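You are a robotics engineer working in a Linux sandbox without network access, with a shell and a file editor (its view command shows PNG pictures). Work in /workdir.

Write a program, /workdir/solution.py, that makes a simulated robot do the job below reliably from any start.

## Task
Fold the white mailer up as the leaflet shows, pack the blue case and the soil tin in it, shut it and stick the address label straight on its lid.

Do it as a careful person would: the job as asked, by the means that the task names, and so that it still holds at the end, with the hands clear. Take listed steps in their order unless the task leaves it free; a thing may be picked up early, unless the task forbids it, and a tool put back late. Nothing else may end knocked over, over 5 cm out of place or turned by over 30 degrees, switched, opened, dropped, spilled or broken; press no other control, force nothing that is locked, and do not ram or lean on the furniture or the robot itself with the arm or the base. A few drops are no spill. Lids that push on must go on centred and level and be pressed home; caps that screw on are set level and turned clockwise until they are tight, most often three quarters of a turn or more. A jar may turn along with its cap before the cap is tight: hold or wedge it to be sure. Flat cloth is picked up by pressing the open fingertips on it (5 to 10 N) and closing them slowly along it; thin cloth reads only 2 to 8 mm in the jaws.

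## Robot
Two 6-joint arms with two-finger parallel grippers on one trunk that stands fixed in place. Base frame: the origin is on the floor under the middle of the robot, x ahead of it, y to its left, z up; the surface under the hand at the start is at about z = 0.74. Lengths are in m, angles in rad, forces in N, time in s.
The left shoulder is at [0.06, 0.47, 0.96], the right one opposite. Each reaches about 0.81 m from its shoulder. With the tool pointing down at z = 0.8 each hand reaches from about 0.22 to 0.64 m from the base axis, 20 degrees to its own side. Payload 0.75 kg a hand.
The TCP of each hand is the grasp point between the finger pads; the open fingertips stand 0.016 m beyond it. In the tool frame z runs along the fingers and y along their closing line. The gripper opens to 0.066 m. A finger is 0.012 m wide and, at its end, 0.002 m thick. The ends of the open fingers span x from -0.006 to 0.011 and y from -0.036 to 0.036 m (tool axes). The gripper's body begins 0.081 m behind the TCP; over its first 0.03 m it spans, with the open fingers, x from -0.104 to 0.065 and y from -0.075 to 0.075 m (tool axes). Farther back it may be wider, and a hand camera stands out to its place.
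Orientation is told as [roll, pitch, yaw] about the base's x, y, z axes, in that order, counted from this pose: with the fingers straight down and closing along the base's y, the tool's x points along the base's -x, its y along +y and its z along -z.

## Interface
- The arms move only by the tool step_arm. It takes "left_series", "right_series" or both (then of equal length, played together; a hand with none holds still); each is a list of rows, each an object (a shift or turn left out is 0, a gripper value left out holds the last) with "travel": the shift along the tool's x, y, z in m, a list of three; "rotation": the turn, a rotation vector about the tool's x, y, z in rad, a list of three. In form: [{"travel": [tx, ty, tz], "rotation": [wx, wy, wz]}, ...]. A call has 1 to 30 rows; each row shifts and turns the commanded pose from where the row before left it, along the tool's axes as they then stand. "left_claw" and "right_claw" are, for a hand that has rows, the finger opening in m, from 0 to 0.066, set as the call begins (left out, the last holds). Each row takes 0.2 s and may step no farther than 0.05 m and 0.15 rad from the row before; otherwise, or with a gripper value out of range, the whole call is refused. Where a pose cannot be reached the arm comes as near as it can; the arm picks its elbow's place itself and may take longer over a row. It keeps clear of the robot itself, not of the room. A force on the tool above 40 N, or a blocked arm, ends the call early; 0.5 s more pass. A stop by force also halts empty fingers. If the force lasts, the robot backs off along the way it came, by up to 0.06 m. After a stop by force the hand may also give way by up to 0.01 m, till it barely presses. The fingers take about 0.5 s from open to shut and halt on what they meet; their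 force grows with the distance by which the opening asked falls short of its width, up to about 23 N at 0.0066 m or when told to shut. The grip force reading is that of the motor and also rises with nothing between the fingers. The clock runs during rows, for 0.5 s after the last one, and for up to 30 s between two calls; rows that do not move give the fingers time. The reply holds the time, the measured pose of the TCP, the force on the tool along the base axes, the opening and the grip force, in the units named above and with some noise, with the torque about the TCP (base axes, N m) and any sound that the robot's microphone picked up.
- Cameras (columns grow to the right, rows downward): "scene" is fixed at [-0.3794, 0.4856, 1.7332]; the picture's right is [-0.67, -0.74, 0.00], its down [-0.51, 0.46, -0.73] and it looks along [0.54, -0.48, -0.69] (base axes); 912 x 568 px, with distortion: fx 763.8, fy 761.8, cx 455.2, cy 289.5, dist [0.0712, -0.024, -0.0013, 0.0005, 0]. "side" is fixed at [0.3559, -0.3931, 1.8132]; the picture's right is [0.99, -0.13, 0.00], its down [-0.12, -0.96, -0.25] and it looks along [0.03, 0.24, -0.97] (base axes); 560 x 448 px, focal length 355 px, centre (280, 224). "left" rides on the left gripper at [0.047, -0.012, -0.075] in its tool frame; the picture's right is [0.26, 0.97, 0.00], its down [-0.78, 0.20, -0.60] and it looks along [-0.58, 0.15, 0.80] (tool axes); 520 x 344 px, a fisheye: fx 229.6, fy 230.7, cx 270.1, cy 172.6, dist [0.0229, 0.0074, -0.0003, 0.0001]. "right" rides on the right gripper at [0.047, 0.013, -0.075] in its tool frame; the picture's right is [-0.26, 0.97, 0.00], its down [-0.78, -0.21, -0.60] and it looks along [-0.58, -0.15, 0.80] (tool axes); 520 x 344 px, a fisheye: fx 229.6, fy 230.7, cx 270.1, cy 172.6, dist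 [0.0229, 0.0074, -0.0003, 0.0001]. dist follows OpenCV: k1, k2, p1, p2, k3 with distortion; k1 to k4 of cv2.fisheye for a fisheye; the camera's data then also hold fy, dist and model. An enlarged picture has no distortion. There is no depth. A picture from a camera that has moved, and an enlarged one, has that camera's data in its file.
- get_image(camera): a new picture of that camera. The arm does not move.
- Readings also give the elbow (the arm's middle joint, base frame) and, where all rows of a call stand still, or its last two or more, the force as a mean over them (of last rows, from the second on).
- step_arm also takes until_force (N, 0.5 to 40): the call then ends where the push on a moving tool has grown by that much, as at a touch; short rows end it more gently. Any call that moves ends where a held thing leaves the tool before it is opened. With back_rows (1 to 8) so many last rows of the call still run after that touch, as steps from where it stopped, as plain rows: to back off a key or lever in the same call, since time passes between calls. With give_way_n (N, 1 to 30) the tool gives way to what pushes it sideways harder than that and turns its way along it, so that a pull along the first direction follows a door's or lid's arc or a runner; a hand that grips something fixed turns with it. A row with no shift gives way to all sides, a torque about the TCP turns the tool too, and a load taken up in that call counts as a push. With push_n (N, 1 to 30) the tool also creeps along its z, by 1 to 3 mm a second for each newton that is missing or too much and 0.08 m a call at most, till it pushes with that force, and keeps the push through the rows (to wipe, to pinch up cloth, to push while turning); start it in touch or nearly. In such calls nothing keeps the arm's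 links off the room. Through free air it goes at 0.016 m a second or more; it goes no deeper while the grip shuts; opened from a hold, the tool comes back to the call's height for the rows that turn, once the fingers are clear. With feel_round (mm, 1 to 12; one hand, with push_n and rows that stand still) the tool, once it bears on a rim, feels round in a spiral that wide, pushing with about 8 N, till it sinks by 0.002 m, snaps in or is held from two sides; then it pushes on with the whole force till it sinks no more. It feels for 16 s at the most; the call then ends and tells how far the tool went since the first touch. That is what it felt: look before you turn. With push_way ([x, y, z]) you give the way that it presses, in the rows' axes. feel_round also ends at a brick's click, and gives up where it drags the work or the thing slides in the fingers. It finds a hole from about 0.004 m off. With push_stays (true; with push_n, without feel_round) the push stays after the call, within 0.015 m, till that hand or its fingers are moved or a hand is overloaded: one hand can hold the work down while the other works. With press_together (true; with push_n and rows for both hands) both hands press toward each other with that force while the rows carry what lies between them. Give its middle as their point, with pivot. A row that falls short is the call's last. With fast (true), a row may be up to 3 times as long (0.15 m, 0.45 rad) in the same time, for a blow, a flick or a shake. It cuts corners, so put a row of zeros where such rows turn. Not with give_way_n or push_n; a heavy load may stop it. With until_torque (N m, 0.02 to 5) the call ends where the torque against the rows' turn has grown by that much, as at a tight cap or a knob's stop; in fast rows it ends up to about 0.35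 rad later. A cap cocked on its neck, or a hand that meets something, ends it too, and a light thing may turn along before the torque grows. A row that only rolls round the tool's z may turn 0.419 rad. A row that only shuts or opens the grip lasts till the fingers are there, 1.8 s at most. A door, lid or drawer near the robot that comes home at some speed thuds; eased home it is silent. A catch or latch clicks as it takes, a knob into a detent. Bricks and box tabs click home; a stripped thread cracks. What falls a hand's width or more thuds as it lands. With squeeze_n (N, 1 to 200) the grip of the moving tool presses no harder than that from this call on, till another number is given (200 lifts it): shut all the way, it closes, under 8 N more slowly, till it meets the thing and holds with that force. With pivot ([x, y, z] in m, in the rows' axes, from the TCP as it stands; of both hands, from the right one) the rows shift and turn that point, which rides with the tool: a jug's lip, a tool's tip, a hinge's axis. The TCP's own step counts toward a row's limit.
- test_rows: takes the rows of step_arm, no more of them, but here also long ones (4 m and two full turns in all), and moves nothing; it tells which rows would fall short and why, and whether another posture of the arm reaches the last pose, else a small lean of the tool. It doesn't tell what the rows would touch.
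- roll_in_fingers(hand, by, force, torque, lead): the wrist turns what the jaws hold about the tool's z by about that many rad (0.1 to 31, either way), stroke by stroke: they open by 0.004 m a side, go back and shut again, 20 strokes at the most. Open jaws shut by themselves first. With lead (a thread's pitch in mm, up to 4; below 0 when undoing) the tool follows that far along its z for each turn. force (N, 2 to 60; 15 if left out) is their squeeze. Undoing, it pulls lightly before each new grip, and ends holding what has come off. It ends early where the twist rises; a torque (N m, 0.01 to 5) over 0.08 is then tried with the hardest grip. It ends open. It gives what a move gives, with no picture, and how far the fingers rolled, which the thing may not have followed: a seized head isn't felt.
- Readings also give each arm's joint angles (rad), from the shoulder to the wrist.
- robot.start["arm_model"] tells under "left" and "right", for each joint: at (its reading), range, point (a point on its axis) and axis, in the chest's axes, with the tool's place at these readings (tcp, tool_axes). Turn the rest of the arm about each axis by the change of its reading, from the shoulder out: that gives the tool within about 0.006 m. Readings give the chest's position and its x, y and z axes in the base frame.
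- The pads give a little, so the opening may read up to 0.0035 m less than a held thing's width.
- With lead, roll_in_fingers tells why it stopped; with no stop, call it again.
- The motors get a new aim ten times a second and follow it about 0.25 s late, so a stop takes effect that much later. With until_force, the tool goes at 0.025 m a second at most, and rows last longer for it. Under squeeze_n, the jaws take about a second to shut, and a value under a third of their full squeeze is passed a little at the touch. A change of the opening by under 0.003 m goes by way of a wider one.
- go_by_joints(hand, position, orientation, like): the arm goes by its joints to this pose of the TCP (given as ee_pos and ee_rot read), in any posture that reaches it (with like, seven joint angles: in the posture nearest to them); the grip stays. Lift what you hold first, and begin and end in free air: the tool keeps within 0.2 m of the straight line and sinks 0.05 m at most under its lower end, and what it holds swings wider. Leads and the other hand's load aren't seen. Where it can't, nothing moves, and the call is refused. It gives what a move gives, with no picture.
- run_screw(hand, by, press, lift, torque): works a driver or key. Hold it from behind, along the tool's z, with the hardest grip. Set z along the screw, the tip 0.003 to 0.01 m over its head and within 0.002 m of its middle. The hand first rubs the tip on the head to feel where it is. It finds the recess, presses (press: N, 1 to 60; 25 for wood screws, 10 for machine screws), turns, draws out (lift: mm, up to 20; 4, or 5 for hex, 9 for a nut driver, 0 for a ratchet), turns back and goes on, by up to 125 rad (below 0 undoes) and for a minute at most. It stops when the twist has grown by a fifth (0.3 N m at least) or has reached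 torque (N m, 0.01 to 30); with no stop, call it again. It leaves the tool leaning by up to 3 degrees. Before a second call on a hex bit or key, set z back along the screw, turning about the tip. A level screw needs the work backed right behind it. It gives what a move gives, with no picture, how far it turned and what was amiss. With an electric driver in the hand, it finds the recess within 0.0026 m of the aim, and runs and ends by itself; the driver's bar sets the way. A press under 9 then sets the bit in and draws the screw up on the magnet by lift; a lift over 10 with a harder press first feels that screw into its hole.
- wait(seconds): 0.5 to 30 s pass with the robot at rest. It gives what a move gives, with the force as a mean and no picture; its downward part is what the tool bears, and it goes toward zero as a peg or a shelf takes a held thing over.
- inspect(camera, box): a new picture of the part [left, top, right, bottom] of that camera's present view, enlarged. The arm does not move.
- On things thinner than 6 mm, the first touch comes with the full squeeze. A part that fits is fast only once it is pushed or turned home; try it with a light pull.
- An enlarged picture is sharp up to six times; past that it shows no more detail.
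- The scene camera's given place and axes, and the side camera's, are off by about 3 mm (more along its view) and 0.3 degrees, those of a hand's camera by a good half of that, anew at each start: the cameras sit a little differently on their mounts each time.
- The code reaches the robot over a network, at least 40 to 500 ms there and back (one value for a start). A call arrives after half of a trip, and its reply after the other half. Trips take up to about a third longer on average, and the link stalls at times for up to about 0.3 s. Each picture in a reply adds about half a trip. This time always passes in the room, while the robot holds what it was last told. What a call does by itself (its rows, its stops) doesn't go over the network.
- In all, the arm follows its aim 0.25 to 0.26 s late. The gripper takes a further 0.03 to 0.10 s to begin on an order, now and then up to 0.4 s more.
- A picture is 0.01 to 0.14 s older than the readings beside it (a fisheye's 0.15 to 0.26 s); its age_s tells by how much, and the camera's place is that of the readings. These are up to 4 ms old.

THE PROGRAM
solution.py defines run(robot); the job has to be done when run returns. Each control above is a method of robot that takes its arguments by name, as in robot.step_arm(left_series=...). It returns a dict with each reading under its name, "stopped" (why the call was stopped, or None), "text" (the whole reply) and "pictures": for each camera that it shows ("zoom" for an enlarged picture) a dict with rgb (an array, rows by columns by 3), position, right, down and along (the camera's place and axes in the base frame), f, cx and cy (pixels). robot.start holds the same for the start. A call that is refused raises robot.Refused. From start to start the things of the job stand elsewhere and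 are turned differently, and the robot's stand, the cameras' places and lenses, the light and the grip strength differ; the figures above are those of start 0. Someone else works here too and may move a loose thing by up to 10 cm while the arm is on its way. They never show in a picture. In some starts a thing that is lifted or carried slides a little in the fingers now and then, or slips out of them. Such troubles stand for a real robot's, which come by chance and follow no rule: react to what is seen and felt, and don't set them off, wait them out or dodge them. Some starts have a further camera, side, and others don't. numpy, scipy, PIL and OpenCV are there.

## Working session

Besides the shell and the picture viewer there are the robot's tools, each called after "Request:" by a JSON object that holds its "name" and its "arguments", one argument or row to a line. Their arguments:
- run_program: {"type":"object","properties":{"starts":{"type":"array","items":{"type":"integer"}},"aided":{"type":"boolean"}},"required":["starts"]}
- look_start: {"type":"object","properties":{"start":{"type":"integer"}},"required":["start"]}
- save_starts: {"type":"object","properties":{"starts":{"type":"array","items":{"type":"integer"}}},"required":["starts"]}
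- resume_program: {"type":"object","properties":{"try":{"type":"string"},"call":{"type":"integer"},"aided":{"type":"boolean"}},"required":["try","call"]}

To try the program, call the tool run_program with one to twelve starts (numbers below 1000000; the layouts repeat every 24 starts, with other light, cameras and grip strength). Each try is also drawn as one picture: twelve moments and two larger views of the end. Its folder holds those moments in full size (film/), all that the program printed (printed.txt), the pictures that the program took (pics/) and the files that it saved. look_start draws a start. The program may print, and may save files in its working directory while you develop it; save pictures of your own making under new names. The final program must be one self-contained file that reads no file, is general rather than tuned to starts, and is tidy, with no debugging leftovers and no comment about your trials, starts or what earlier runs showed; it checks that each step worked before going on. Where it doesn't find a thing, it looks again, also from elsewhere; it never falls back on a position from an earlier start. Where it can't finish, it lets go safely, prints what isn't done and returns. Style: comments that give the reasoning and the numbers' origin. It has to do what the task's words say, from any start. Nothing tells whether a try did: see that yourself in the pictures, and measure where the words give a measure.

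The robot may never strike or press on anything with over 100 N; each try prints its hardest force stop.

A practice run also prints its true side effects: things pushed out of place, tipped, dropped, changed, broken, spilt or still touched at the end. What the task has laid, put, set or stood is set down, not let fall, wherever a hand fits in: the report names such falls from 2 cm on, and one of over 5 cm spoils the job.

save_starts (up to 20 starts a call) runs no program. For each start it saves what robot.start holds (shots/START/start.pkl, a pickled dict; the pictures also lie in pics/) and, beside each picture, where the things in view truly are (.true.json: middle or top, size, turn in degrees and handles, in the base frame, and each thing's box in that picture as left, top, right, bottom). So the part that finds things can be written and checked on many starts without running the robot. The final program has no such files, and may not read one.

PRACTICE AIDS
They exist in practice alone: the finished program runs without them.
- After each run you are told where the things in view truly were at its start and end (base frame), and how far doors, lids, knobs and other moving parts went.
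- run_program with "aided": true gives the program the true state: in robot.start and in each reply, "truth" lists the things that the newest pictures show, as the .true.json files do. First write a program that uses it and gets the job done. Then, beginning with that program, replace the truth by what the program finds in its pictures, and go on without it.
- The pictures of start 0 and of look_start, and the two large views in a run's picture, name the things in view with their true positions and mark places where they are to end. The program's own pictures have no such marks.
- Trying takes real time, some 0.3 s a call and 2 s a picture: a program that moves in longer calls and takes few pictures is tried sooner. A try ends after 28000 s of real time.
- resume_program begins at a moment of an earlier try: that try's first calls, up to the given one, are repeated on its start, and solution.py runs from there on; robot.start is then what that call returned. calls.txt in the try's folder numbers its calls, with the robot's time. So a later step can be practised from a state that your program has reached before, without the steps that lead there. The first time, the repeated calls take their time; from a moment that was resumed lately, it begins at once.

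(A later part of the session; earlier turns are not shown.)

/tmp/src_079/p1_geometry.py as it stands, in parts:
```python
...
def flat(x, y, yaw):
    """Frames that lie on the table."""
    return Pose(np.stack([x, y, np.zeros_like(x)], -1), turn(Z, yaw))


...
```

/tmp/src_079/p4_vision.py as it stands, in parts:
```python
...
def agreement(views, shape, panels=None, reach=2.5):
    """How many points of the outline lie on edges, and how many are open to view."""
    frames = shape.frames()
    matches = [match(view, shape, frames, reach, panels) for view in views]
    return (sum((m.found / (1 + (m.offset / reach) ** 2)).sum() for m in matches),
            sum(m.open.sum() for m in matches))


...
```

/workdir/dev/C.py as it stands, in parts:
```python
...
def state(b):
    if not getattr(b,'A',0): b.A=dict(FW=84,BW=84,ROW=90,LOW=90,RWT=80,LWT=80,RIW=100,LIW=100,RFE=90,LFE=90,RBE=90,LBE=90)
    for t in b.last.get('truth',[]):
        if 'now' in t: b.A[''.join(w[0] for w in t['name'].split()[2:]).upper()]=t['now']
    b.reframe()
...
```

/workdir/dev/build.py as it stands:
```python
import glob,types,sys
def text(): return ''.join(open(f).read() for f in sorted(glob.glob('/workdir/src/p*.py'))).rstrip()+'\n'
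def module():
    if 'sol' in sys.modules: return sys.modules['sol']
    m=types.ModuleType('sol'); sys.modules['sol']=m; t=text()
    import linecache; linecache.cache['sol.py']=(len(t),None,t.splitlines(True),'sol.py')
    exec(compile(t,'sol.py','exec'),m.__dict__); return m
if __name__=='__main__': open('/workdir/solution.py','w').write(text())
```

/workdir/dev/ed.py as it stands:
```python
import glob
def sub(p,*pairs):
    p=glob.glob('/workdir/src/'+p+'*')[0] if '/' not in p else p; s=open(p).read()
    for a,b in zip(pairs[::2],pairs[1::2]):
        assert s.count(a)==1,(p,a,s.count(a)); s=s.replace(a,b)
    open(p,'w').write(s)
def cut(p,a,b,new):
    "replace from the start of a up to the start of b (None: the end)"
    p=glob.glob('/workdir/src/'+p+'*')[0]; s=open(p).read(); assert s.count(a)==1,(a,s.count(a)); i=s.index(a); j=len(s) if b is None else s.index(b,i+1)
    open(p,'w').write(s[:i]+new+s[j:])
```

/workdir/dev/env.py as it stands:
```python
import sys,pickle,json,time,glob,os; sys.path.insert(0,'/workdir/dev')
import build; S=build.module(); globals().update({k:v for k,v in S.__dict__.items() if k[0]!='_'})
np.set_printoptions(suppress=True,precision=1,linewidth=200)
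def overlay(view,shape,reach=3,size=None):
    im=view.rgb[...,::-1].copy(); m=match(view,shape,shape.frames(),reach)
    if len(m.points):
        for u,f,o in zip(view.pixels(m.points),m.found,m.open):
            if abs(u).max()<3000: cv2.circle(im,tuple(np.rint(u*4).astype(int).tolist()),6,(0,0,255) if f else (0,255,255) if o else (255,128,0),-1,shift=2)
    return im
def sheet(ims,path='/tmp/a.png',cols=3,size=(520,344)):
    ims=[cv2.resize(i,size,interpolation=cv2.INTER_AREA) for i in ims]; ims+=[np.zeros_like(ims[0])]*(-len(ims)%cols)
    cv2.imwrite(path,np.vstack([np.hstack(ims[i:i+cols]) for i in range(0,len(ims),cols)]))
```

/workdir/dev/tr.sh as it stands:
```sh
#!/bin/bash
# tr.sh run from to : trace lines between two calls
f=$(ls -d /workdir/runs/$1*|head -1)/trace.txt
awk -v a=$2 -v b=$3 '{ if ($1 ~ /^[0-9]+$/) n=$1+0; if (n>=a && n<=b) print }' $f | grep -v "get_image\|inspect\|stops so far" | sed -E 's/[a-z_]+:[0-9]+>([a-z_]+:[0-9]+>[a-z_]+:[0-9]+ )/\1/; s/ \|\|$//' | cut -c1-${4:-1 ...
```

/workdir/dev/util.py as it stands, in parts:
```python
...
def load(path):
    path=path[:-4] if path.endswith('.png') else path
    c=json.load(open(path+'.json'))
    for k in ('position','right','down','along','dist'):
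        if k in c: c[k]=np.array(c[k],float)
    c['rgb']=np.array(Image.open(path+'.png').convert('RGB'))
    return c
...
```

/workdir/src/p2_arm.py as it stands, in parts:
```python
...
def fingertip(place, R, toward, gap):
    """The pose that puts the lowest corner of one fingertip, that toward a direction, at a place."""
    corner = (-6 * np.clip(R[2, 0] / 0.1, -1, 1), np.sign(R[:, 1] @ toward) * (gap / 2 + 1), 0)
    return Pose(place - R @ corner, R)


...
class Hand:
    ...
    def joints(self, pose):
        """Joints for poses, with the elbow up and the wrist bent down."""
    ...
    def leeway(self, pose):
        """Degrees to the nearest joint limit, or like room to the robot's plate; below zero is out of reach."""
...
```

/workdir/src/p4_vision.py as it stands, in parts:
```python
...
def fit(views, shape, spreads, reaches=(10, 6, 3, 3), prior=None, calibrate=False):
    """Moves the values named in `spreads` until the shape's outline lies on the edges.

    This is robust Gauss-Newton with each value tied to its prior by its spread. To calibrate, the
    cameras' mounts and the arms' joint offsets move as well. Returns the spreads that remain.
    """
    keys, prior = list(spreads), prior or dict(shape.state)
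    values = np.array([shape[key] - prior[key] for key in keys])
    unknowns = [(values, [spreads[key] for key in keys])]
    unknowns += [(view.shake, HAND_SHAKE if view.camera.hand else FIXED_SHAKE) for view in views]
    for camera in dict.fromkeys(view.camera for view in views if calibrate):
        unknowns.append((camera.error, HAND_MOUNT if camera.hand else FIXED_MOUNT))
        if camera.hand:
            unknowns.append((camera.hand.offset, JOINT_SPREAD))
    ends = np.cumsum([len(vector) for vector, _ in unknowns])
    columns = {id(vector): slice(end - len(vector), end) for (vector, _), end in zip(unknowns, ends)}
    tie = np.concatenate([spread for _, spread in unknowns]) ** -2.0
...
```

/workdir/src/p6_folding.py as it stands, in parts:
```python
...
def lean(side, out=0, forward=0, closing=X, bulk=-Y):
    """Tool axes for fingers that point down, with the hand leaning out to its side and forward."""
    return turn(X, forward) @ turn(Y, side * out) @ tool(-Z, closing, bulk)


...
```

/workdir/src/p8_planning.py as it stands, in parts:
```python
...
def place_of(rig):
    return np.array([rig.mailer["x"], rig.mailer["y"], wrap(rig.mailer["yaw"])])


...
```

```bash
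cd /workdir; dev/tr.sh 081_start6 254 282 200 | sed -E 's/roll(_first)?:[0-9]+>//; s/\|r [^|]*//' ; for r in 054 055 056 057 058 059; do echo $r; grep -v "^ *>>" runs/$r*/printed.txt | cut -c1-170 | grep -v "^$" | tail -22; done 2>/dev/null | sed -E 's/(R|L)(B|F)E=[0-9]+ ?//g' | head -110
```

```text
   LOOK 322 -74 -90 err [-0.3 -0.1  0.1] BW=87(86) agree 110/115 cpu 0.2
255 t413 raise_back:1182 |l -35 -1 6 e 0 -1 3 F -8 -8 29 g0.0
256 t415 raise_back:1184 |l -167 -16 83 e -2 -1 0 F 3 2 -1 g0.0 || box 324 -73 -91 lFE=83
257 t416 raise_back:1187 || rBE=95 BW=90
   LOOK 324 -75 -91 err [-0.1 -0.   0.1] agree 113/151 cpu 0.1
259 t418 approach:975>fly:893 |l -198 -13 84 e -1 0 -1 F -2 -2 0 g49.6
   LOOK 325 -75 -91 err [ 0.8 -0.1 -0.1] agree 184/244 cpu 0.2
262 t419 approach:979>arrive:863 |l -198 -14 85 e -1 -1 0 F -2 -3 0 g49.6
263 t420 first_sweep:1212>press:1017 |l -198 -14 15 e -1 0 1 F 0 0 1 g49.6
264 t422 first_sweep:1212>press:1018 |l -197 -13 7 e 0 0 0 F -2 -2 2 g49.6
265 t424 first_sweep:1213 |l -156 -10 56 e -3 3 1 F -2 -1 -1 g50.3 || lO=12 lR=15 lI=37
266 t426 first_sweep:1214 |l -79 -10 88 e -2 3 2 F -5 -2 2 g50.0 || lFE=87 lO=78 lR=7 lI=25
267 t429 first_sweep:1217 |l -45 -12 79 e -1 2 2 F -6 -2 4 g60.2 || lFE=92 lO=90 lR=55 lI=33 lBE=92
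268 t431 first_sweep:1218 |l -170 -13 151 e 0 1 0 F 2 2 0 g59.8 || lI=17
269 t433 first_sweep:1219 |l -189 -12 70 e -2 0 -1 F 0 0 0 g66.0 || lO=46 lR=26
270 t435 first_sweep:1220 |l -83 -9 65 e -1 2 2 F -3 -2 1 g66.0 || lO=90 lR=48 lI=30 lBE=90
271 t436 tuck_in:1230 |l -74 -9 54 e 0 3 2 F -3 -2 3 g57.8 || lR=60 lI=36
272 t437 tuck_in:1230 |l -74 -9 45 e 1 3 5 F -4 -2 4 g52.0 || lR=69 lI=42
273 t438 tuck_in:1230 |l -75 -10 36 e 3 2 5 F -3 -1 2 g44.2 || lFE=94 lR=77 lI=51
274 t439 tuck_in:1230 |l -77 -10 26 e 2 3 6 F -3 -1 2 g36.4 || lI=68
275 t440 tuck_in:1230 |l -80 -12 15 e 2 1 3 F 2 0 3 g31.6 || box 325 -75 -90 lFE=89 lO=88 lR=82 lI=75
276 t442 tuck_in:1231 |l -87 -10 14 e 1 3 0 F 6 3 -2 g8.2 || box 326 -78 -90 rBE=97 lR=69 lI=111
277 t443 tuck_in:1234 |l -88 -11 14 e 0 2 0 F 5 2 -3 g8.5
278 t445 tuck_in:1235 |l -89 -12 6 e 0 1 -2 F 3 2 19 g8.8 || box 325 -76 -90 lR=71 lI=109
279 t446 tuck_in:1236 |l -92 -14 6 e -3 -1 -3 F 2 1 -2 g13.9
280 t448 tuck_in:1237 |l -89 -12 72 e 0 1 0 F 0 0 -1 g22.1 || box 328 -72 -92 rBE=93 lO=87 lR=58 lI=69
281 t449 roll:1244 |l -89 -12 69 e -1 1 -1 F 1 0 2 g2.0
282 t451 roll:1245 |l -84 -18 55 e 4 -5 -5 F 6 2 8 g1.0 || lR=61 lI=95
054
131 t292.1 trim | l [-95 17 32] e[0 -2 -3] F[-1 1 7] g2.6 || box[-1 0 1]-90 FW=82 BW=89 LIW=8
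  !! hands 11 table 63
132 t293.2 trim | l [-95 17 32] e[-1 -3 -6] F[0 2 2] g2.3 || box[-1 0 1]-90 FW=82 BW=89 LIW=8
  !! hands 11 table 63
133 t294.2 trim | l [-96 18 33] e[-1 -5 -7] F[-1 2 -3] g2.3 || box[-1 0 1]-90 FW=82 BW=88 LIW=8
  !! hands 11 table 63
134 t295.5 firm | l [-96 18 33] e[-1 -5 -6] F[-2 -1 -4] g1.8 || box[-1 0 1]-90 FW=82 BW=88 LIW=8
  !! hands 8 table 72
135 t297.6 alone | l [-94 19 34] e[0 -4 -6] F[-1 0 0] g1.8 | r [163 -14 79] e[2 2 -2] F[-1 2 -2] g0.0 || box[0 0 2]-91 RIW=11 LIW=8
136 t299.0 twisted | l [-86 18 33] e[1 -5 -6] F[-3 -2 6] g1.8 | r [163 -15 79] e[3 1 -2] F[-2 2 -2] g0.0 || box[0 -1 1]-91 RIW=11 BW=88
139 t304.6 r1 | r [184 -16 50] e[6 2 -1] F[3 0 -2] g50.2 || box[0 0 1]-91 RIW=32 RWT=13 ROW=13 BW=88
140 t307.0 r2 | r [99 -15 99] e[3 3 0] F[4 -1 2] g49.9 || box[0 0 1]-91 RIW=26 RWT=8 ROW=75 BW=88
141 t309.9 r3 | r [53 -14 73] e[3 4 0] F[4 -2 2] g32.2 || box[-1 0 1]-91 RIW=34 RWT=45 ROW=90 FW=82
142 t312.1 r4 | r [201 -18 142] e[1 0 1] F[-2 2 -1] g32.0 || box[-1 0 1]-91 BW=88 RIW=16 LIW=8 FW=82
145 t316.5 v1 | r [52 -14 75] e[2 4 0] F[3 -2 2] g65.8 || box[-1 0 1]-92 RWT=45 RIW=31 ROW=90 
146 t317.9 v | r [47 -12 64] e[1 6 3] F[2 -1 3] g58.0 || box[-1 0 1]-92 RWT=57 RIW=35 ROW=90 
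147 t319.4 v | r [48 -13 50] e[0 5 4] F[2 -1 2] g52.0 || box[-1 0 1]-92 RWT=71 RIW=39 ROW=90 FW=82
148 t320.9 v | r [54 -14 37] e[-2 4 3] F[2 -1 2] g42.1 || box[-1 0 1]-92 RIW=48 RWT=83 ROW=88 FW=83
  !! hands 11 table 80
149 t322.6 v | r [64 -15 28] e[-3 3 3] F[1 -2 1] g30.4 || box[-1 0 1]-92 RIW=56 ROW=88 RWT=92 FW=85
150 t324.2 v | r [73 -15 28] e[-5 3 6] F[-5 2 2] g19.5 || box[-2 1 1]-92 RIW=69 ROW=89 RWT=93 FW=85
151 t325.8 squeezed | r [84 -15 28] e[-5 3 6] F[-2 0 10] g18.2 || box[-2 1 1]-92 RIW=74 ROW=89 RWT=90 FW=85
055
  !! hands 8 table 80
149 t322.8 v | r [56 -17 23] e[-3 1 3] F[2 -1 3] g36.4 || box[0 0 1]-92 RIW=56 ROW=89 RWT=89 FW=84
  !! hands 9 table 80
150 t324.5 v | r [65 -17 10] e[0 1 -1] F[-1 -1 4] g32.2 || box[-2 1 1]-92 RIW=66 ROW=89 RWT=95 FW=85
  !! hands 11 table 80
151 t326.2 squeezed | r [88 -15  9] e[3 3 -3] F[-2 3 -1] g8.3 || box[-2 2 2]-92 ROW=90 RIW=109 RWT=71 BW=88
152 t327.9 squeezed | r [91 -17  9] e[1 1 -4] F[-4 3 -2] g8.3 || box[0 1 2]-91 ROW=90 RIW=109 RWT=71 BW=88
056
153 t329.4 soft | r [91 -17  9] e[2 1 -4] F[-2 3 -2] g8.8 || box[1 0 2]-92 ROW=90 RIW=109 RWT=72 FW=85 BW=88
154 t330.8 softer | r [91 -17  9] e[2 1 -4] F[-4 3 -2] g9.1 || box[1 0 2]-92 ROW=90 RIW=108 RWT=72 FW=85 BW=88
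155 t332.8 open | r [91 -19 10] e[1 -1 -4] F[-3 3 0] g12.2 || box[2 -1 1]-92 ROW=90 RIW=107 RWT=70 FW=84 BW=88
156 t334.3 shut | r [91 -19 11] e[2 -1 -3] F[1 0 -1] g8.6 || box[1 -1 2]-92 ROW=90 RIW=108 RWT=72 FW=84 BW=88
157 t335.7 open | r [91 -19 10] e[2 -1 -3] F[-3 3 -1] g15.6 || box[1 -1 1]-91 ROW=90 RIW=106 RWT=73 FW=84 BW=88
[0.99, 0.679, 0.0, 1.578, -0.562, 0.735, -1.58]
left_elbow: [0.1891, 0.2739, 1.1562]
right_ee_pos: [0.3672, -0.0929, 0.766]
right_ee_rot: [0.04, 0.115, -3.084]
right_wrist_force: [2.7, 3.2, -1.2]
right_mean force: [2.29, 2.98, -1.68]
right_torque: [-0.01, 0.04, -0.05]
right_finger_gap: 0.0156
right_grip_force: 0.1
right_joint angles: [0.934, 0.71, 0.0, 1.524, -0.15, 0.871, -2.168]
right_elbow: [0.2029, -0.276, 1.1491]
right joints allow a turn about the tool's z of: [5.236, -0.873]
chest position: [-0.0001, -0.0001, 0.9601]
chest axes: [[1.0, 0.0, 0.0001], [0.0, 1.0, 0.0], [-0.0001, 0.0, 1.0]]
057
159 t338.2 over | r [91 -19 67] e[3 -1 -4] F[-2 2 0] g3.1 || box[0 0 1]-91 RWT=73 RIW=106 ROW=90 BW=88
160 t340.0 press | r [89 -20 62] e[1 -2 0] F[1 -1 13] g2.9 || box[0 0 1]-91 RWT=81 RIW=98 ROW=90 BW=88
161 t341.2 press | r [89 -20 62] e[1 -2 0] F[1 -2 18] g3.4 || box[0 0 1]-91 RWT=81 RIW=98 ROW=90 BW=88
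162 t342.4 press | r [88 -20 62] e[0 -2 0] F[5 -4 23] g3.6 || box[0 0 1]-91 RWT=81 RIW=98 ROW=90 BW=88
163 t343.4 up | r [90 -16 73] e[2 2 -3] F[-1 0 -1] g3.1 || box[0 0 1]-91 RWT=81 RIW=98 ROW=90 BW=88
166 t347.4 free | l [-84 -4 90] e[2 0 -3] F[3 2 -1] g29.9 | r [173 -22 119] e[3 -2 -1] F[-2 1 -1] g3.1 || box[0 0 1]-91 RWT=81 FW=84 ROW=90 BW=84
167 t348.8 free | l [-168 -18 130] e[2 2 0] F[2 1 -1] g29.9 | r [173 -22 119] e[3 -2 -1] F[-1 1 -1] g3.1 || box[0 0 1]-91 RWT=81 ROW=90 RIW=98 LIW=8 
058
170 t353.5 holds | r [92 -18 37] e[2 0 -2] F[-2 4 8] g8.6 || box[2 1 2]-92 RWT=81 RIW=100 ROW=90 FW=84 BW=84 LIW=8
173 t359.6 r1 | l [-182 -14  49] e[-4 4 -1] F[-2 0 -1] g50.2 || box[0 0 1]-92 RWT=81 RIW=100 ROW=90 LIW=41 LWT=13 LOW=8 FW=84
174 t362.1 r2 | l [-99 -16 98] e[-3 2 1] F[-4 -2 0] g50.2 || box[0 0 1]-92 RWT=81 RIW=100 ROW=90 LIW=38 LWT=10 LOW=70 FW=84 
175 t364.9 r3 | l [-52 -15 74] e[-2 3 2] F[-4 -2 3] g32.2 || box[1 0 1]-92 RWT=81 RIW=100 ROW=90 LIW=46 LWT=34 LOW=90 FW=84 
176 t367.3 r4 | l [-200 -19 141] e[0 -1 1] F[2 4 -1] g32.0 || box[1 0 1]-92 RWT=81 RIW=100 ROW=90 LIW=22 FW=84 BW=84 LWT=14
178 t371.4 v1 | l [-50 -16 74] e[0 2 0] F[-5 -3 3] g65.8 || box[1 0 1]-92 LWT=34 RWT=81 LIW=45 RIW=100 ROW=90 LOW=90 FW=84
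179 t372.6 v | l [-46 -14 63] e[0 4 3] F[-4 -2 3] g58.0 || box[1 0 1]-92 LWT=46 RWT=81 LIW=49 RIW=100 ROW=90 LOW=90 FW=84
180 t373.6 v | l [-46 -15 49] e[2 3 3] F[-3 -2 3] g52.0 || box[1 0 1]-92 LWT=61 RWT=81 LIW=51 RIW=100 ROW=90 LOW=90 FW=84
181 t375.0 v | l [-51 -16 35] e[4 2 3] F[-3 -3 2] g44.2 || box[1 0 1]-92 LIW=52 RWT=81 LWT=78 RIW=100 ROW=90 LOW=89 FW=84 BW=84
182 t376.3 v | l [-56 -16 22] e[3 2 2] F[-2 -1 1] g40.8 || box[1 0 1]-92 LIW=62 RWT=81 LOW=90 RIW=100 ROW=90 LWT=82 FW=84 BW=84
STOP stopped in row 2 (left hand): the held thing left the tool; the commanded pose is now the measured one
184 t378.5 v | l [-63 -18 11] e[2 0 1] F[2 1 1] g32.0 || box[0 0 2]-92 LIW=74 RWT=81 LOW=90 RIW=100 ROW=90 LWT=83 FW=84
185 t379.9 squeezed | l [-88 -16 11] e[-1 2 -1] F[4 3 -1] g8.3 || box[3 2 2]-92 LOW=90 LIW=111 RWT=80 RIW=100 ROW=90 LWT=69 FW=84
189 t385.6 press | l [-86 -18 63] e[2 0 2] F[2 -1 14] g2.9 || box[0 0 2]-92 RWT=78 RIW=103 LIW=67 ROW=90 LWT=51 LOW=54 FW=84
193 t391.1 done | l [-170 -18 130] e[0 2 0] F[3 2 -1] g2.6 | r [169 -13 134] e[1 5 6] F[-2 2 0] g28.6 || box[0 0 1]-92 LWT=45 LIW=58 RWT=77 LOW=51 ROW=90 RIW=102 L
059
186 t381.0 soft | l [-91 -19 11] e[-2 2 -1] F[3 3 0] g8.6 || box[-1 -1 2]-92 LOW=90 LIW=111 RWT=80 RIW=100 ROW=90 LWT=69 FW=84
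187 t382.0 wipe | l [-91 -19 10] e[-2 2 1] F[0 1 10] g8.8 || box[-1 -1 2]-92 LOW=90 LIW=110 RWT=80 RIW=100 ROW=90 LWT=70 FW=84
188 t383.3 wipe | l [-91 -21  3] e[-2 0 -5] F[1 3 12] g8.8 || box[-1 -1 1]-92 RWT=80 LOW=90 LIW=104 RIW=100 ROW=90 LWT=77 FW=84
189 t384.5 wipe | l [-91 -21  3] e[-2 0 -3] F[1 2 20] g8.8 || box[-1 -1 2]-92 RWT=80 LOW=90 LIW=103 RIW=100 ROW=90 LWT=77 FW=84
190 t385.7 open | l [-93 -23  4] e[-3 -3 -4] F[0 0 -2] g13.8 || box[-1 -1 2]-92 RWT=80 LOW=90 LIW=102 RIW=100 ROW=90 LWT=77 FW=84
191 t386.9 open | l [-92 -23  4] e[-3 -2 -4] F[0 0 -1] g21.8 || box[-1 -1 2]-92 RWT=80 LOW=90 LIW=102 RIW=100 ROW=90 LWT=77 FW=84
```

```bash
cd /workdir
grep "^==" runs/081_start13/trace.txt | tr '\n' ';'; echo; dev/tr.sh 081_start13 186 206 170 | head -24; echo; dev/tr.sh 081_start16 41 182 150 | grep "LOOK\|==\|SETB\|slide:17[67]" | cut -c1-150 | sed -E 's/ F [-0-9 ]+ g[0-9.]+//g; s/agree.*//' | tail -42
```

```text
== 41 t80 lift the right back ear;== 73 t135 slid to 293 100 -90 cpu 4;== 87 t161 lift the right side wall;== 100 t182 fold the right back ear;== 120 t215 lift the left back ear;== 133 t238 lift the left side wall;== 145 t257 fold the left back ear;== 167 t291 lift the front wall;== 192 t336 slid to 351 128 -110 cpu 4;== 206 t358 lift the front wall #2;== 220 t385 slid to 350 128 -110 cpu 4;== 232 t406 fold the front wall;== 247 t430 slid to 349 129 -110 cpu 4;== 271 t489 fold the left front ear;== 290 t526 fold the right front ear;== 303 t554 slid to 329 107 -90 cpu 5;== 323 t596 roll one side wall;
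186 t324 slide:1764>arrive:863 |l 90 82 38 e -2 2 -2 F 4 6 -1 g1.9 || box 352 129 -110
187 t326 slide:1764>arrive:867 |l 92 80 38 e 0 0 -2 F 3 3 -2 g1.9 || box 350 127 -110
188 t327 slide:1765>let_go:1264 |l 92 79 38 e 0 -1 -2 F 1 2 -1 g27.9 || rBE=86
189 t328 slide:1765>let_go:1265 |l 92 80 97 e 0 0 -3 F 0 1 -1 g27.9
   LOOK 351 128 -110 err [-0.2  0.6 -0.1] agree 352/374 cpu 0.2
192 t336 park:927>fly:893 |l -201 -93 194 e 1 2 4 F 1 3 -1 g65.9
== 192 t336 slid to 351 128 -110 cpu 4
   way 0
193 t340 approach:975>fly:893 |l -43 -89 37 e -1 -1 -4 F 1 0 2 g65.9
   LOOK 351 127 -110 err [-0.   0.1 -0.1] agree 285/301 cpu 0.2
196 t342 approach:979>arrive:863 |l -42 -89 40 e 0 -1 -2 F 0 2 -2 g65.9
197 t344 approach:979>arrive:867 |l -41 -89 40 e 1 0 -1 F 2 1 -2 g65.9
198 t345 prise:1065 |l -41 -88 6 e 1 0 0 F 1 -1 0 g65.9
199 t347 prise:1066 |l -43 -90 2 e -1 -2 1 F -1 0 27 g65.9
200 t348 prise:1067 |l -43 -88 2 e -1 -4 1 F -1 1 1 g65.7
   >> stopped in row 3 (left hand): the force on the tool passed its limit at 40 N (the readings are from after the stop); the commanded pose is now the measured one
   SETBACK stopped in row 3 (left hand): the force on the tool passed its limit at 40 N (the readings are from after the stop); the commanded pose is now the measured one
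201 t350 back_off:1907>let_go:1264 |l -42 -88 4 e 0 0 2 F 0 1 -1 g65.9
202 t351 back_off:1907>let_go:1265 |l -40 -87 65 e 2 3 8 F 0 0 -1 g65.9
203 t354 back_off:1911>fly:893 |r 455 142 190 e -1 0 0 F -2 1 0 g0.0
204 t357 back_off:1911>fly:893 |l -202 -93 198 e 1 2 8 F 1 1 0 g65.9
205 t358 fly:895>take_aim:901 |l -202 -94 198 e 1 1 8 F -1 -1 -1 g65.9
   LOOK 352 126 -110 err [-0.1 -0.4 -0. ] FW=-1(0) agree 196/208 cpu 0.2
== 206 t358 lift the front wall #2

100 t140 make_room:1798>slide:1777 |r -179 31 3 e -4 -14 0 |l 72 177 5 e -5 1 1
101 t141 make_room:1798>slide:1779 |r -180 35 60 e -1 4 -2 |l 76 175 65 e 4 -2 0 || box 493 -55 23
   LOOK 499 -57 23 err [-0.3  0.9  0.2] 
   LOOK 498 -57 23 err [-0.7  0.9  0.1] 
111 t147 slide:1767>press:1017 |r -139 5 12 e 1 0 -1 |l -4 257 11 e -1 0 -1
112 t149 slide:1767>press:1018 |r -143 2 2 e -3 -3 -2 |l -4 259 6 e -2 2 1
113 t150 slide:1767>press:1022 |r -143 2 2 e -2 -3 0 |l -4 259 6 e -1 2 1
114 t152 make_room:1798>slide:1775 |r -148 26 3 e 0 -2 0 |l 42 244 5 e 0 2 1 || box 490 -65 12
115 t153 make_room:1798>slide:1777 |r -148 26 3 e 1 -4 0 |l 42 244 5 e 1 3 1
116 t154 make_room:1798>slide:1779 |r -149 29 62 e -1 4 -1 |l 43 245 64 e 0 1 -1
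   LOOK 495 -68 11 err [-0.1  0.2 -0.2] 
   LOOK 495 -70 11 err [-0.4 -0.7  0. ] 
126 t162 slide:1767>press:1017 |r 0 -86 14 e 0 1 2 |l -1 257 12 e -1 1 0
127 t163 slide:1767>press:1018 |r -3 -90 1 e -3 -4 -3 |l -2 258 5 e -2 1 1
128 t164 slide:1767>press:1022 |r -3 -90 1 e -3 -4 0 |l -2 258 5 e -2 1 1
129 t167 make_room:1798>slide:1775 |r -35 -73 2 e 0 -3 1 |l 91 251 6 e 1 2 1 || box 490 -58 -7
130 t168 make_room:1798>slide:1777 |r -35 -73 2 e 0 -6 0 |l 91 251 6 e 2 3 1
131 t170 make_room:1798>slide:1779 |r -35 -71 60 e -1 2 -2 |l 91 249 65 e -1 -1 -1
   LOOK 495 -62 -8 err [-0.2 -0.9  0. ] 
   LOOK 495 -62 -8 err [-0.  -0.8  0.1] 
141 t176 slide:1767>press:1017 |r -1 -86 13 e -1 1 0 |l -1 255 14 e -1 -1 1
142 t177 slide:1767>press:1018 |r -4 -89 2 e -4 -3 -3 |l -2 258 6 e -2 2 1
143 t178 slide:1767>press:1022 |r -4 -89 2 e -4 -3 0 |l -2 258 6 e -2 2 1
144 t180 make_room:1798>slide:1775 |r -24 -75 2 e 0 -1 1 |l 48 266 6 e 1 5 1 || box 489 -46 -18
145 t182 make_room:1798>slide:1777 |r -24 -74 2 e 0 -2 0 |l 49 266 6 e 3 9 1
146 t183 make_room:1798>slide:1779 |r -26 -72 61 e -1 3 -1 |l 49 265 66 e 0 -2 0
   LOOK 494 -50 -18 err [ 0.4 -0.9 -0.1] 
   LOOK 494 -50 -18 err [ 0.3 -1.  -0.1] 
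156 t189 slide:1767>press:1017 |r -1 -87 14 e -1 -1 1 |l -3 256 12 e -3 0 0
157 t191 slide:1767>press:1018 |r -3 -91 2 e -3 -4 -3 |l -3 259 6 e -3 2 1
158 t192 slide:1767>press:1022 |r -3 -90 2 e -3 -4 0 |l -3 259 6 e -3 3 1
159 t194 make_room:1798>slide:1775 |r -15 -49 2 e 4 0 1 |l -11 303 5 e -2 10 1 || box 492 -6 -19
160 t195 make_room:1798>slide:1777 |r -18 -49 2 e 5 0 1 |l -10 304 5 e -3 20 1
161 t197 make_room:1798>slide:1779 |r -22 -48 60 e -4 1 -2 |l -9 301 65 e 1 -3 0 || box 489 -5 -19
   LOOK 495 -9 -20 err [ 0.2 -0.9 -0. ] 
   LOOK 495 -9 -20 err [ 0.5 -1.1 -0.1] 
171 t203 slide:1767>press:1017 |r 1 -89 13 e 1 -3 0 |l -1 255 14 e -1 -1 1
172 t204 slide:1767>press:1018 |r 0 -92 2 e 0 -6 -3 |l -3 256 5 e -3 0 1
173 t205 slide:1767>press:1022 |r 1 -92 2 e 1 -5 0 |l -2 256 5 e -2 0 1
   SETBACK the left hand cannot reach
   LOOK 498 -9 -20 err [-0.5  0.8  0. ] rBE=-0(0) 
== 180 t218 lift the right back ear #2
```

```bash
cd /workdir; dev/tr.sh 082_start14 195 371 170 | grep -v "fly:\|approach:\|take_aim" | sed -E 's/agree.*//; s/[a-z_]+:[0-9]+>//' | awk 'NR>3' | cut -c1-150 | head -120
```

```text
   LOOK 391 -6 -92 GAUGE [-0.6  3.4  0. ] err [0. 0. 0.] L=-1(0?) 
== 209 t414 pack the case
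   way 0
   FIND blue case [ 466.  -294.5    8. ] err [-1.4 -0.9  0. ] yaw 1
215 t424 arrive:863 |r 283 91 48 e -1 0 -1 F -2 3 -1 g58.0
216 t426 pick_up:1354 |r 284 91 14 e 0 0 0 F 0 0 1 g58.0
217 t427 pick_up:1355 |r 284 91 13 e 1 0 -1 F 0 0 5 g33.0
218 t428 lift:1026 |r 283 92 43 e 0 1 -1 F 0 1 -2 g33.0
   LOOK 390 -5 -92 err [-1.  -0.4 -0.2] 
223 t438 press:1017 |r -5 -17 16 e 1 1 -1 F -1 0 1 g33.0
224 t439 press:1018 |r -5 -17 8 e 1 1 -1 F 4 -3 3 g33.0
225 t440 set_down:1368 |r -6 -16 11 e 0 2 2 F 5 -3 0 g40.0 || box 388 -9 -93
226 t442 lift:1026 |r -7 -17 89 e -1 1 0 F -1 0 -2 g40.0
   LOOK 387 -6 -93 err [-0.3 -0.4 -0.2] 
   FIND blue case [369.3  -1.8   3. ] err [-1.1 -0.2  0. ] yaw -1
== 233 t452 pack the tin
   way 0
   FIND soil tin [ 493. -368.    8.] err [-0.4 -1.4  0. ] yaw -19
   FIND soil tin [ 493.  -366.5    8. ] err [-0.4  0.1  0. ] yaw -19
246 t466 arrive:863 |r 360 124 50 e 0 0 0 F -2 2 -1 g66.0
247 t468 pick_up:1354 |r 360 124 16 e 0 0 1 F 0 1 2 g66.0
248 t470 pick_up:1355 |r 360 125 16 e 0 1 1 F 1 -3 0 g42.6
249 t471 lift:1026 |r 360 124 42 e 0 -1 -3 F 0 0 -2 g42.6
   LOOK 388 -6 -93 err [ 0.3  0.  -0. ] 
255 t481 press:1017 |r 23 34 18 e 1 2 0 F -1 0 0 g42.6
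256 t482 press:1018 |r 23 34 11 e 1 1 0 F 4 -3 6 g42.6
257 t484 set_down:1368 |r 23 34 10 e 1 1 0 F 1 -1 -1 g49.7
258 t485 lift:1026 |r 22 34 85 e 0 1 -5 F 0 1 -2 g49.7
   LOOK 387 -6 -93 err [-0.1  0.1 -0.2] 
   FIND soil tin [413.7 -30.4   3. ] err [-0.6 -1.8  0. ] yaw 74
== 265 t497 crease the tuck flap
   way 0
   LOOK 386 -7 -93 err [-0.8 -1.5 -0. ] L=-1(-0) 
274 t513 arrive:863 |l -89 -19 39 e 1 -1 1 F 1 0 1 g27.8
275 t515 grasp:1032 |l -90 -19 37 e -1 -1 -1 F -3 -3 0 g8.6
276 t516 hold_side:1260 |l -90 -19 37 e -1 -1 -1 F -1 0 4 g8.6
277 t517 arrive:863 |r 50 84 210 e 0 0 0 F 1 -2 2 g39.8 |l -90 -19 37 e -1 -1 -1 F -1 -2 3 g8.6
278 t519 grasp:1032 |r 50 87 210 e 0 2 -1 F -1 3 0 g1.8 |l -90 -19 37 e -1 -1 -1 F -2 -1 4 g8.6
279 t523 crease_tuck:1391 |r 50 42 166 e 0 -1 1 F 3 -3 3 g1.8 |l -90 -19 37 e -1 -1 -1 F -1 -2 4 g8.6 || rW=-2 T=107 L=2
280 t525 crease_tuck:1392 |r 49 50 196 e -1 0 0 F -1 0 0 g1.8 |l -90 -19 37 e -1 -1 -1 F -1 -1 4 g8.6 || T=56
281 t526 let_go:1264 |r 51 51 196 e 1 0 -1 F -1 1 -2 g23.9 |l -90 -19 37 e -1 -1 -1 F 0 -2 3 g8.6
282 t528 let_go:1265 |r 121 52 196 e 1 1 -1 F -2 3 -3 g23.9 |l -90 -19 37 e -1 -1 -1 F -1 -2 4 g8.6
283 t529 let_go:1264 |l -90 -18 37 e -1 0 -1 F 1 2 0 g27.6
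284 t530 let_go:1265 |l -90 -31 84 e 0 0 -2 F 3 1 -2 g27.6
   LOOK 387 -6 -93 err [-1.6 -0.4 -0.6] T=60(56) 
== 287 t536 crease the wings
   way 0
   LOOK 388 -6 -93 err [ 0.1 -0.2 -0.4] 
294 t548 arrive:863 |l -118 74 135 e 2 -1 2 F -1 -2 0 g39.5
295 t550 grasp:1032 |l -117 74 135 e 2 0 1 F 0 -3 0 g1.8 || L=-0
296 t551 arrive:863 |r 120 76 135 e 0 1 1 F 2 -3 1 g39.8
297 t553 grasp:1032 |r 119 77 135 e -1 2 1 F 0 3 6 g1.8 || rW=0
298 t558 crease_wing:1413 |r 71 37 140 e 0 -2 2 F 3 -2 2 g1.8 || box 387 -5 -95 lW=2 rW=105
299 t560 crease_wing:1414 |r 100 43 139 e -2 -1 2 F -3 3 0 g1.8 || box 388 -5 -94 rW=56
300 t562 let_go:1264 |r 103 43 136 e 1 -1 -2 F 0 0 1 g23.9
301 t563 let_go:1265 |r 125 18 187 e 2 2 0 F -2 1 -1 g23.9
303 t569 arrive:863 |r 105 70 122 e 0 0 1 F 1 -4 1 g41.9
304 t571 push:1428 |r 55 64 126 e -9 -4 5 F 3 -2 1 g42.4 |l -114 72 136 e 6 -3 2 F -1 3 0 g1.8 || box 392 -18 -88 lW=-4 rW=126
305 t573 push:1428 |r 54 60 124 e -9 -5 2 F -1 2 -2 g33.3 |l -112 71 136 e 7 -4 2 F -3 -3 -1 g1.8 || box 387 -17 -91 tilt1 lW=-2 rW=140
306 t574 push:1428 |r 53 63 123 e -5 -3 1 F 2 -4 0 g22.4 |l -114 71 135 e 6 -4 1 F -2 -4 0 g1.8 || box 385 -14 -92 rW=150
307 t576 push:1428 |r 51 68 120 e -1 -2 -1 F -2 2 0 g6.2 |l -116 73 135 e 3 -2 1 F 2 -3 2 g1.8 || box 384 -9 -94 lW=1 rW=172
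308 t578 wait:859
309 t579 arrive:863 |l -117 74 135 e 3 -1 1 F 2 1 5 g1.8
310 t580 arrive:867 |l -117 73 135 e 3 -2 1 F 2 -1 3 g1.8
311 t581 arrive:867 |l -117 73 135 e 3 -1 1 F 1 -3 3 g1.8
312 t583 grasp:1032 |l -117 74 135 e 2 -1 1 F 5 4 0 g1.8
313 t588 crease_wing:1413 |l -71 41 141 e 0 2 3 F -4 -2 2 g1.8 || lW=109
314 t590 crease_wing:1414 |l -100 44 140 e 2 1 3 F 4 3 0 g1.8 || lW=59
315 t591 let_go:1264 |l -105 45 136 e -2 1 -2 F -1 1 2 g23.9
316 t592 let_go:1265 |l -122 17 187 e 1 1 0 F 2 3 -1 g23.9
318 t598 arrive:863 |l -105 69 121 e 0 -1 0 F -2 -3 1 g41.9
319 t599 arrive:867 |l -107 72 121 e -2 2 0 F 0 -4 0 g41.9
320 t600 arrive:867 |l -107 72 121 e -1 2 0 F 1 4 -2 g41.9
321 t602 push:1428 |r 51 70 122 e -1 0 0 F 4 -2 0 g6.2 |l -52 60 127 e 12 -8 5 F -3 -5 2 g42.1 || box 390 -7 -95 tilt1 lW=130
322 t604 push:1428 |r 49 69 122 e -3 -2 1 F 2 -2 0 g6.2 |l -55 61 124 e 8 -4 3 F 1 4 0 g30.4 || box 389 -5 -96 tilt1 lW=138
323 t605 push:1428 |r 49 68 122 e -3 -2 1 F 1 -1 1 g6.2 |l -56 64 123 e 2 -1 2 F 0 0 0 g20.8 || box 388 -6 -95 tilt1 lW=148
324 t607 push:1428 |r 52 70 120 e 0 0 -1 F -2 2 -1 g6.2 |l -54 71 121 e -2 1 0 F 1 3 -1 g6.2 || box 386 -9 -94 lW=172
325 t609 wait:859
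326 t610 crease_wings:1452 |r 51 48 121 e -1 0 -2 F -2 3 -2 g66.0 |l -53 48 122 e -1 -1 -1 F 1 4 -2 g66.0 || lW=99 rW=104
327 t613 crease_wings:1454 |r 153 48 153 e 1 0 -1 F -1 3 -2 g66.0 |l -155 49 150 e -3 1 -4 F 1 3 -2 g66.0
   LOOK 387 -7 -94 err [ 1.2  0.2 -0.1] rW=102(104) lW=100(99) 
== 330 t622 crease the lid
   way 0
   LOOK 386 -7 -94 err [-0.5 -0.7 -0.2] 
337 t634 press:1017 |r 85 9 73 e 0 -1 1 F 0 0 0 g20.3
338 t636 press:1018 |r 88 7 65 e 3 -3 1 F 3 -3 19 g20.3
339 t638 crease_lid:1470 |r 85 9 65 e 0 -1 1 F 5 -7 18 g20.5 |l -35 54 100 e -3 -4 -9 F 1 7 -2 g0.0 || box 385 -7 -92 BW=90 L=14
340 t639 crease_lid:1470 |r 85 9 64 e 0 -1 1 F -1 -2 19 g20.8 |l -36 45 99 e -4 2 -6 F 2 9 0 g0.0 || box 382 -7 -90 BW=91
341 t640 crease_lid:1470 |r 85 9 64 e 0 -1 1 F 0 -3 18 g20.8 |l -39 39 93 e -7 7 -3 F 1 9 2 g0.0 || box 376 -7 -86
342 t642 crease_lid:1472 |r 85 9 64 e 0 -1 1 F 0 -1 19 g20.5 |l -35 69 110 e -3 0 -2 F -2 -5 1 g0.0 || L=3
343 t644 crease_lid:1474 |r 146 12 114 e 1 2 0 F -2 2 -3 g20.3
   LOOK 382 -1 -84 err [12.1  1.3 -0. ] L=19(3) 
== 346 t653 crease the lid #2
   way 0
   LOOK 370 -3 -84 FAILED err [-0.1 -0.  -0.1] 
363 t672 press:1017 |r 84 10 73 e -1 0 1 F 0 1 1 g19.8
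364 t674 press:1018 |r 86 7 65 e 1 -3 1 F 0 -3 19 g19.8
365 t676 crease_lid:1470 |r 84 8 65 e -1 -2 1 F 3 -7 18 g20.3 |l -35 48 100 e -3 -1 -6 F 2 8 0 g0.0 || box 369 -5 -82 L=16
366 t678 crease_lid:1470 |r 84 8 65 e -1 -2 1 F -2 -2 18 g20.3 |l -37 39 97 e -5 8 1 F 1 8 3 g0.0 || box 367 -5 -81 L=26
367 t679 crease_lid:1472 |r 84 9 65 e -1 -1 1 F -1 -2 20 g20.3 |l -33 70 112 e -1 1 0 F -3 -4 1 g0.0 || L=10
368 t681 crease_lid:1474 |r 146 11 114 e 1 1 0 F -1 2 -1 g19.8
   LOOK 365 -2 -80 err [-0.5 -0.7 -0.1] L=21(10) 
== 371 t690 crease the lid #3
END calls 371 t 690 pics 53 rR=80 rFE=90 rI=99 rO=90 lR=80 rBE=90 lFE=90 lI=99 lO=90 lBE=90 lW=98 FW=84 rW=103 BW=91 T=55 L=10
```

```bash
cd /workdir; cat > /tmp/v1.py <<'E'
import sys; sys.path.insert(0,'/workdir/dev')
from env import *; import hook
ims=[]
for f in ['081_start1/look192','081_start1/look368','082_start14/look346']:
    d=pickle.load(open(f'/workdir/runs/{f}.pkl','rb')); v=d['views'][0]
    T={k:a for k,(a,n) in d['T'].items()}
    tr=d['got'].but(T); fit([v],tr,dict(x=15,y=15,yaw=5),(15,8,4)) if '346' not in f else (tr.state.update(x=370,y=-3,yaw=-84),fit([v],tr,dict(x=15,y=15,yaw=5),(4,3)))
    print(f,v.rgb.shape,agreement([v],d['got']),agreement([v],tr),place_of(type('r',(),dict(mailer=tr))),d['place'])
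    ims+=[overlay(v,d['got']),overlay(v,tr)]
sheet(ims,cols=2,size=(700,480))
r,T,th=pickle.load(open('/workdir/runs/081_start6/ck235.pkl','rb'))
h=r.hands[-1]
for place in ((322,-74,-90),(327,-66,-93),(328,-63,-94)):
  for x,z in((160,100),(160,45),(100,45)):
    p=flat(*place)@fingertip((-x,-18,z),lean(-1,30,5),-X,66); print(place,x,z,round(float(h.leeway(p)),1),np.degrees(h.joints(p)))
E
python /tmp/v1.py
```

```text
081_start1/look192 (572, 912, 3) (np.float64(182.96364297158343), np.int64(212)) (np.float64(173.41228533079808), np.int64(184)) [387.8 -14.2 -91.6] [387.3 -16.3 -92.1]
081_start1/look368 (572, 912, 3) (np.float64(124.26384581134), np.int64(169)) (np.float64(174.0636928252572), np.int64(190)) [ 399.8   58.1 -103.6] [ 400.2   55.5 -104.1]Traceback (most recent call last):
  File "/tmp/v1.py", line 7, in <module>
    tr=d['got'].but(T); fit([v],tr,dict(x=15,y=15,yaw=5),(15,8,4)) if '346' not in f else (tr.state.update(x=370,y=-3,yaw=-84),fit([v],tr,dict(x=15,y=15,yaw=5),(4,3)))
                                                                                                                               ~~~^^^^^^^^^^^^^^^^^^^^^^^^^^^^^^^^^^^^
  File "sol.py", line 620, in fit
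    vector += change[columns[id(vector)]]
numpy._core._exceptions._UFuncOutputCastingError: Cannot cast ufunc 'add' output from dtype('float64') to dtype('int64') with casting rule 'same_kind'
```

View /tmp/a.png

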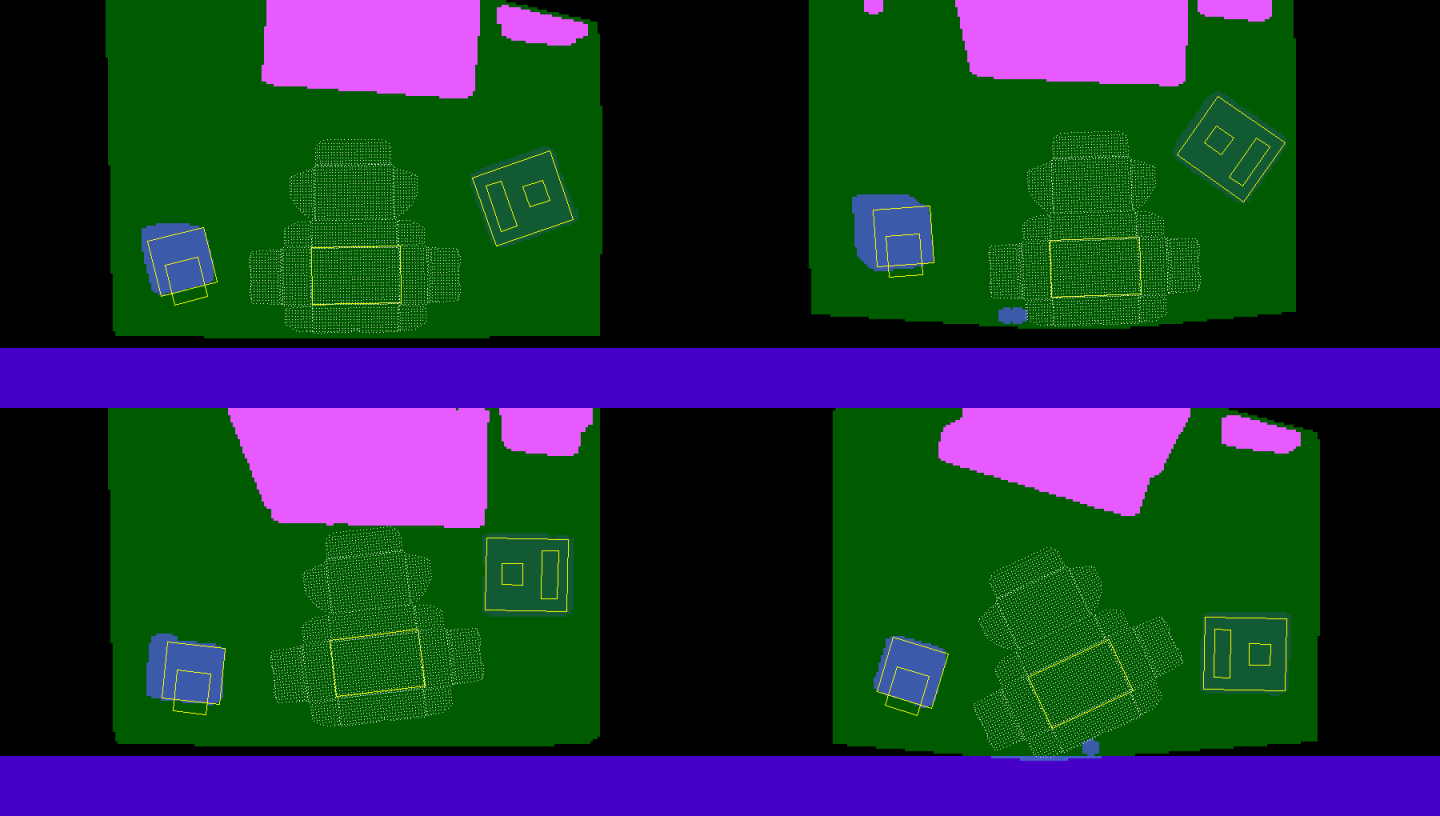

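```bash
cd /workdir; python - <<'E'
import sys; sys.path.insert(0,'dev')
from ed import *
sub('p4',"for key in keys])\n    unknowns = [(values","for key in keys], float)\n    unknowns = [(values")
E
python /tmp/v1.py
```

```text
081_start1/look192 (572, 912, 3) (np.float64(182.96364297158343), np.int64(212)) (np.float64(173.41228533079808), np.int64(184)) [387.8 -14.2 -91.6] [387.3 -16.3 -92.1]
081_start1/look368 (572, 912, 3) (np.float64(124.26384581134), np.int64(169)) (np.float64(174.0636928252572), np.int64(190)) [ 399.8   58.1 -103.6] [ 400.2   55.5 -104.1]
082_start14/look346 (572, 912, 3) (np.float64(71.38382381483356), np.int64(154)) (np.float64(127.95987730668386), np.int64(174)) [370.5  -3.1 -83.9] [371.   -6.  -83.9]
(322, -74, -90) 160 100 16.6 [-53.2  17.3 110.8 -30.7  28.  152.4]
(322, -74, -90) 160 45 3.4 [-53.2  24.4 112.8 -42.7  20.7 165.6]
(322, -74, -90) 100 45 13.4 [-58.   31.1 100.1 -30.4  23.4 148.7]
(327, -66, -93) 160 100 8.9 [-50.2  17.8 110.  -33.8  30.7 160.1]
(327, -66, -93) 160 45 -3.6 [-50.2  24.9 111.9 -44.9  23.7 172.6]
(327, -66, -93) 100 45 12.1 [-55.7  31.1 100.2 -34.3  25.6 156.9]
(328, -63, -94) 160 100 6.5 [-49.3  17.9 109.8 -34.6  31.6 162.5]
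(328, -63, -94) 160 45 -5.7 [-49.3  25.  111.7 -45.4  24.7 174.7]
(328, -63, -94) 100 45 9.7 [-55.   31.  100.3 -35.4  26.3 159.3]
```

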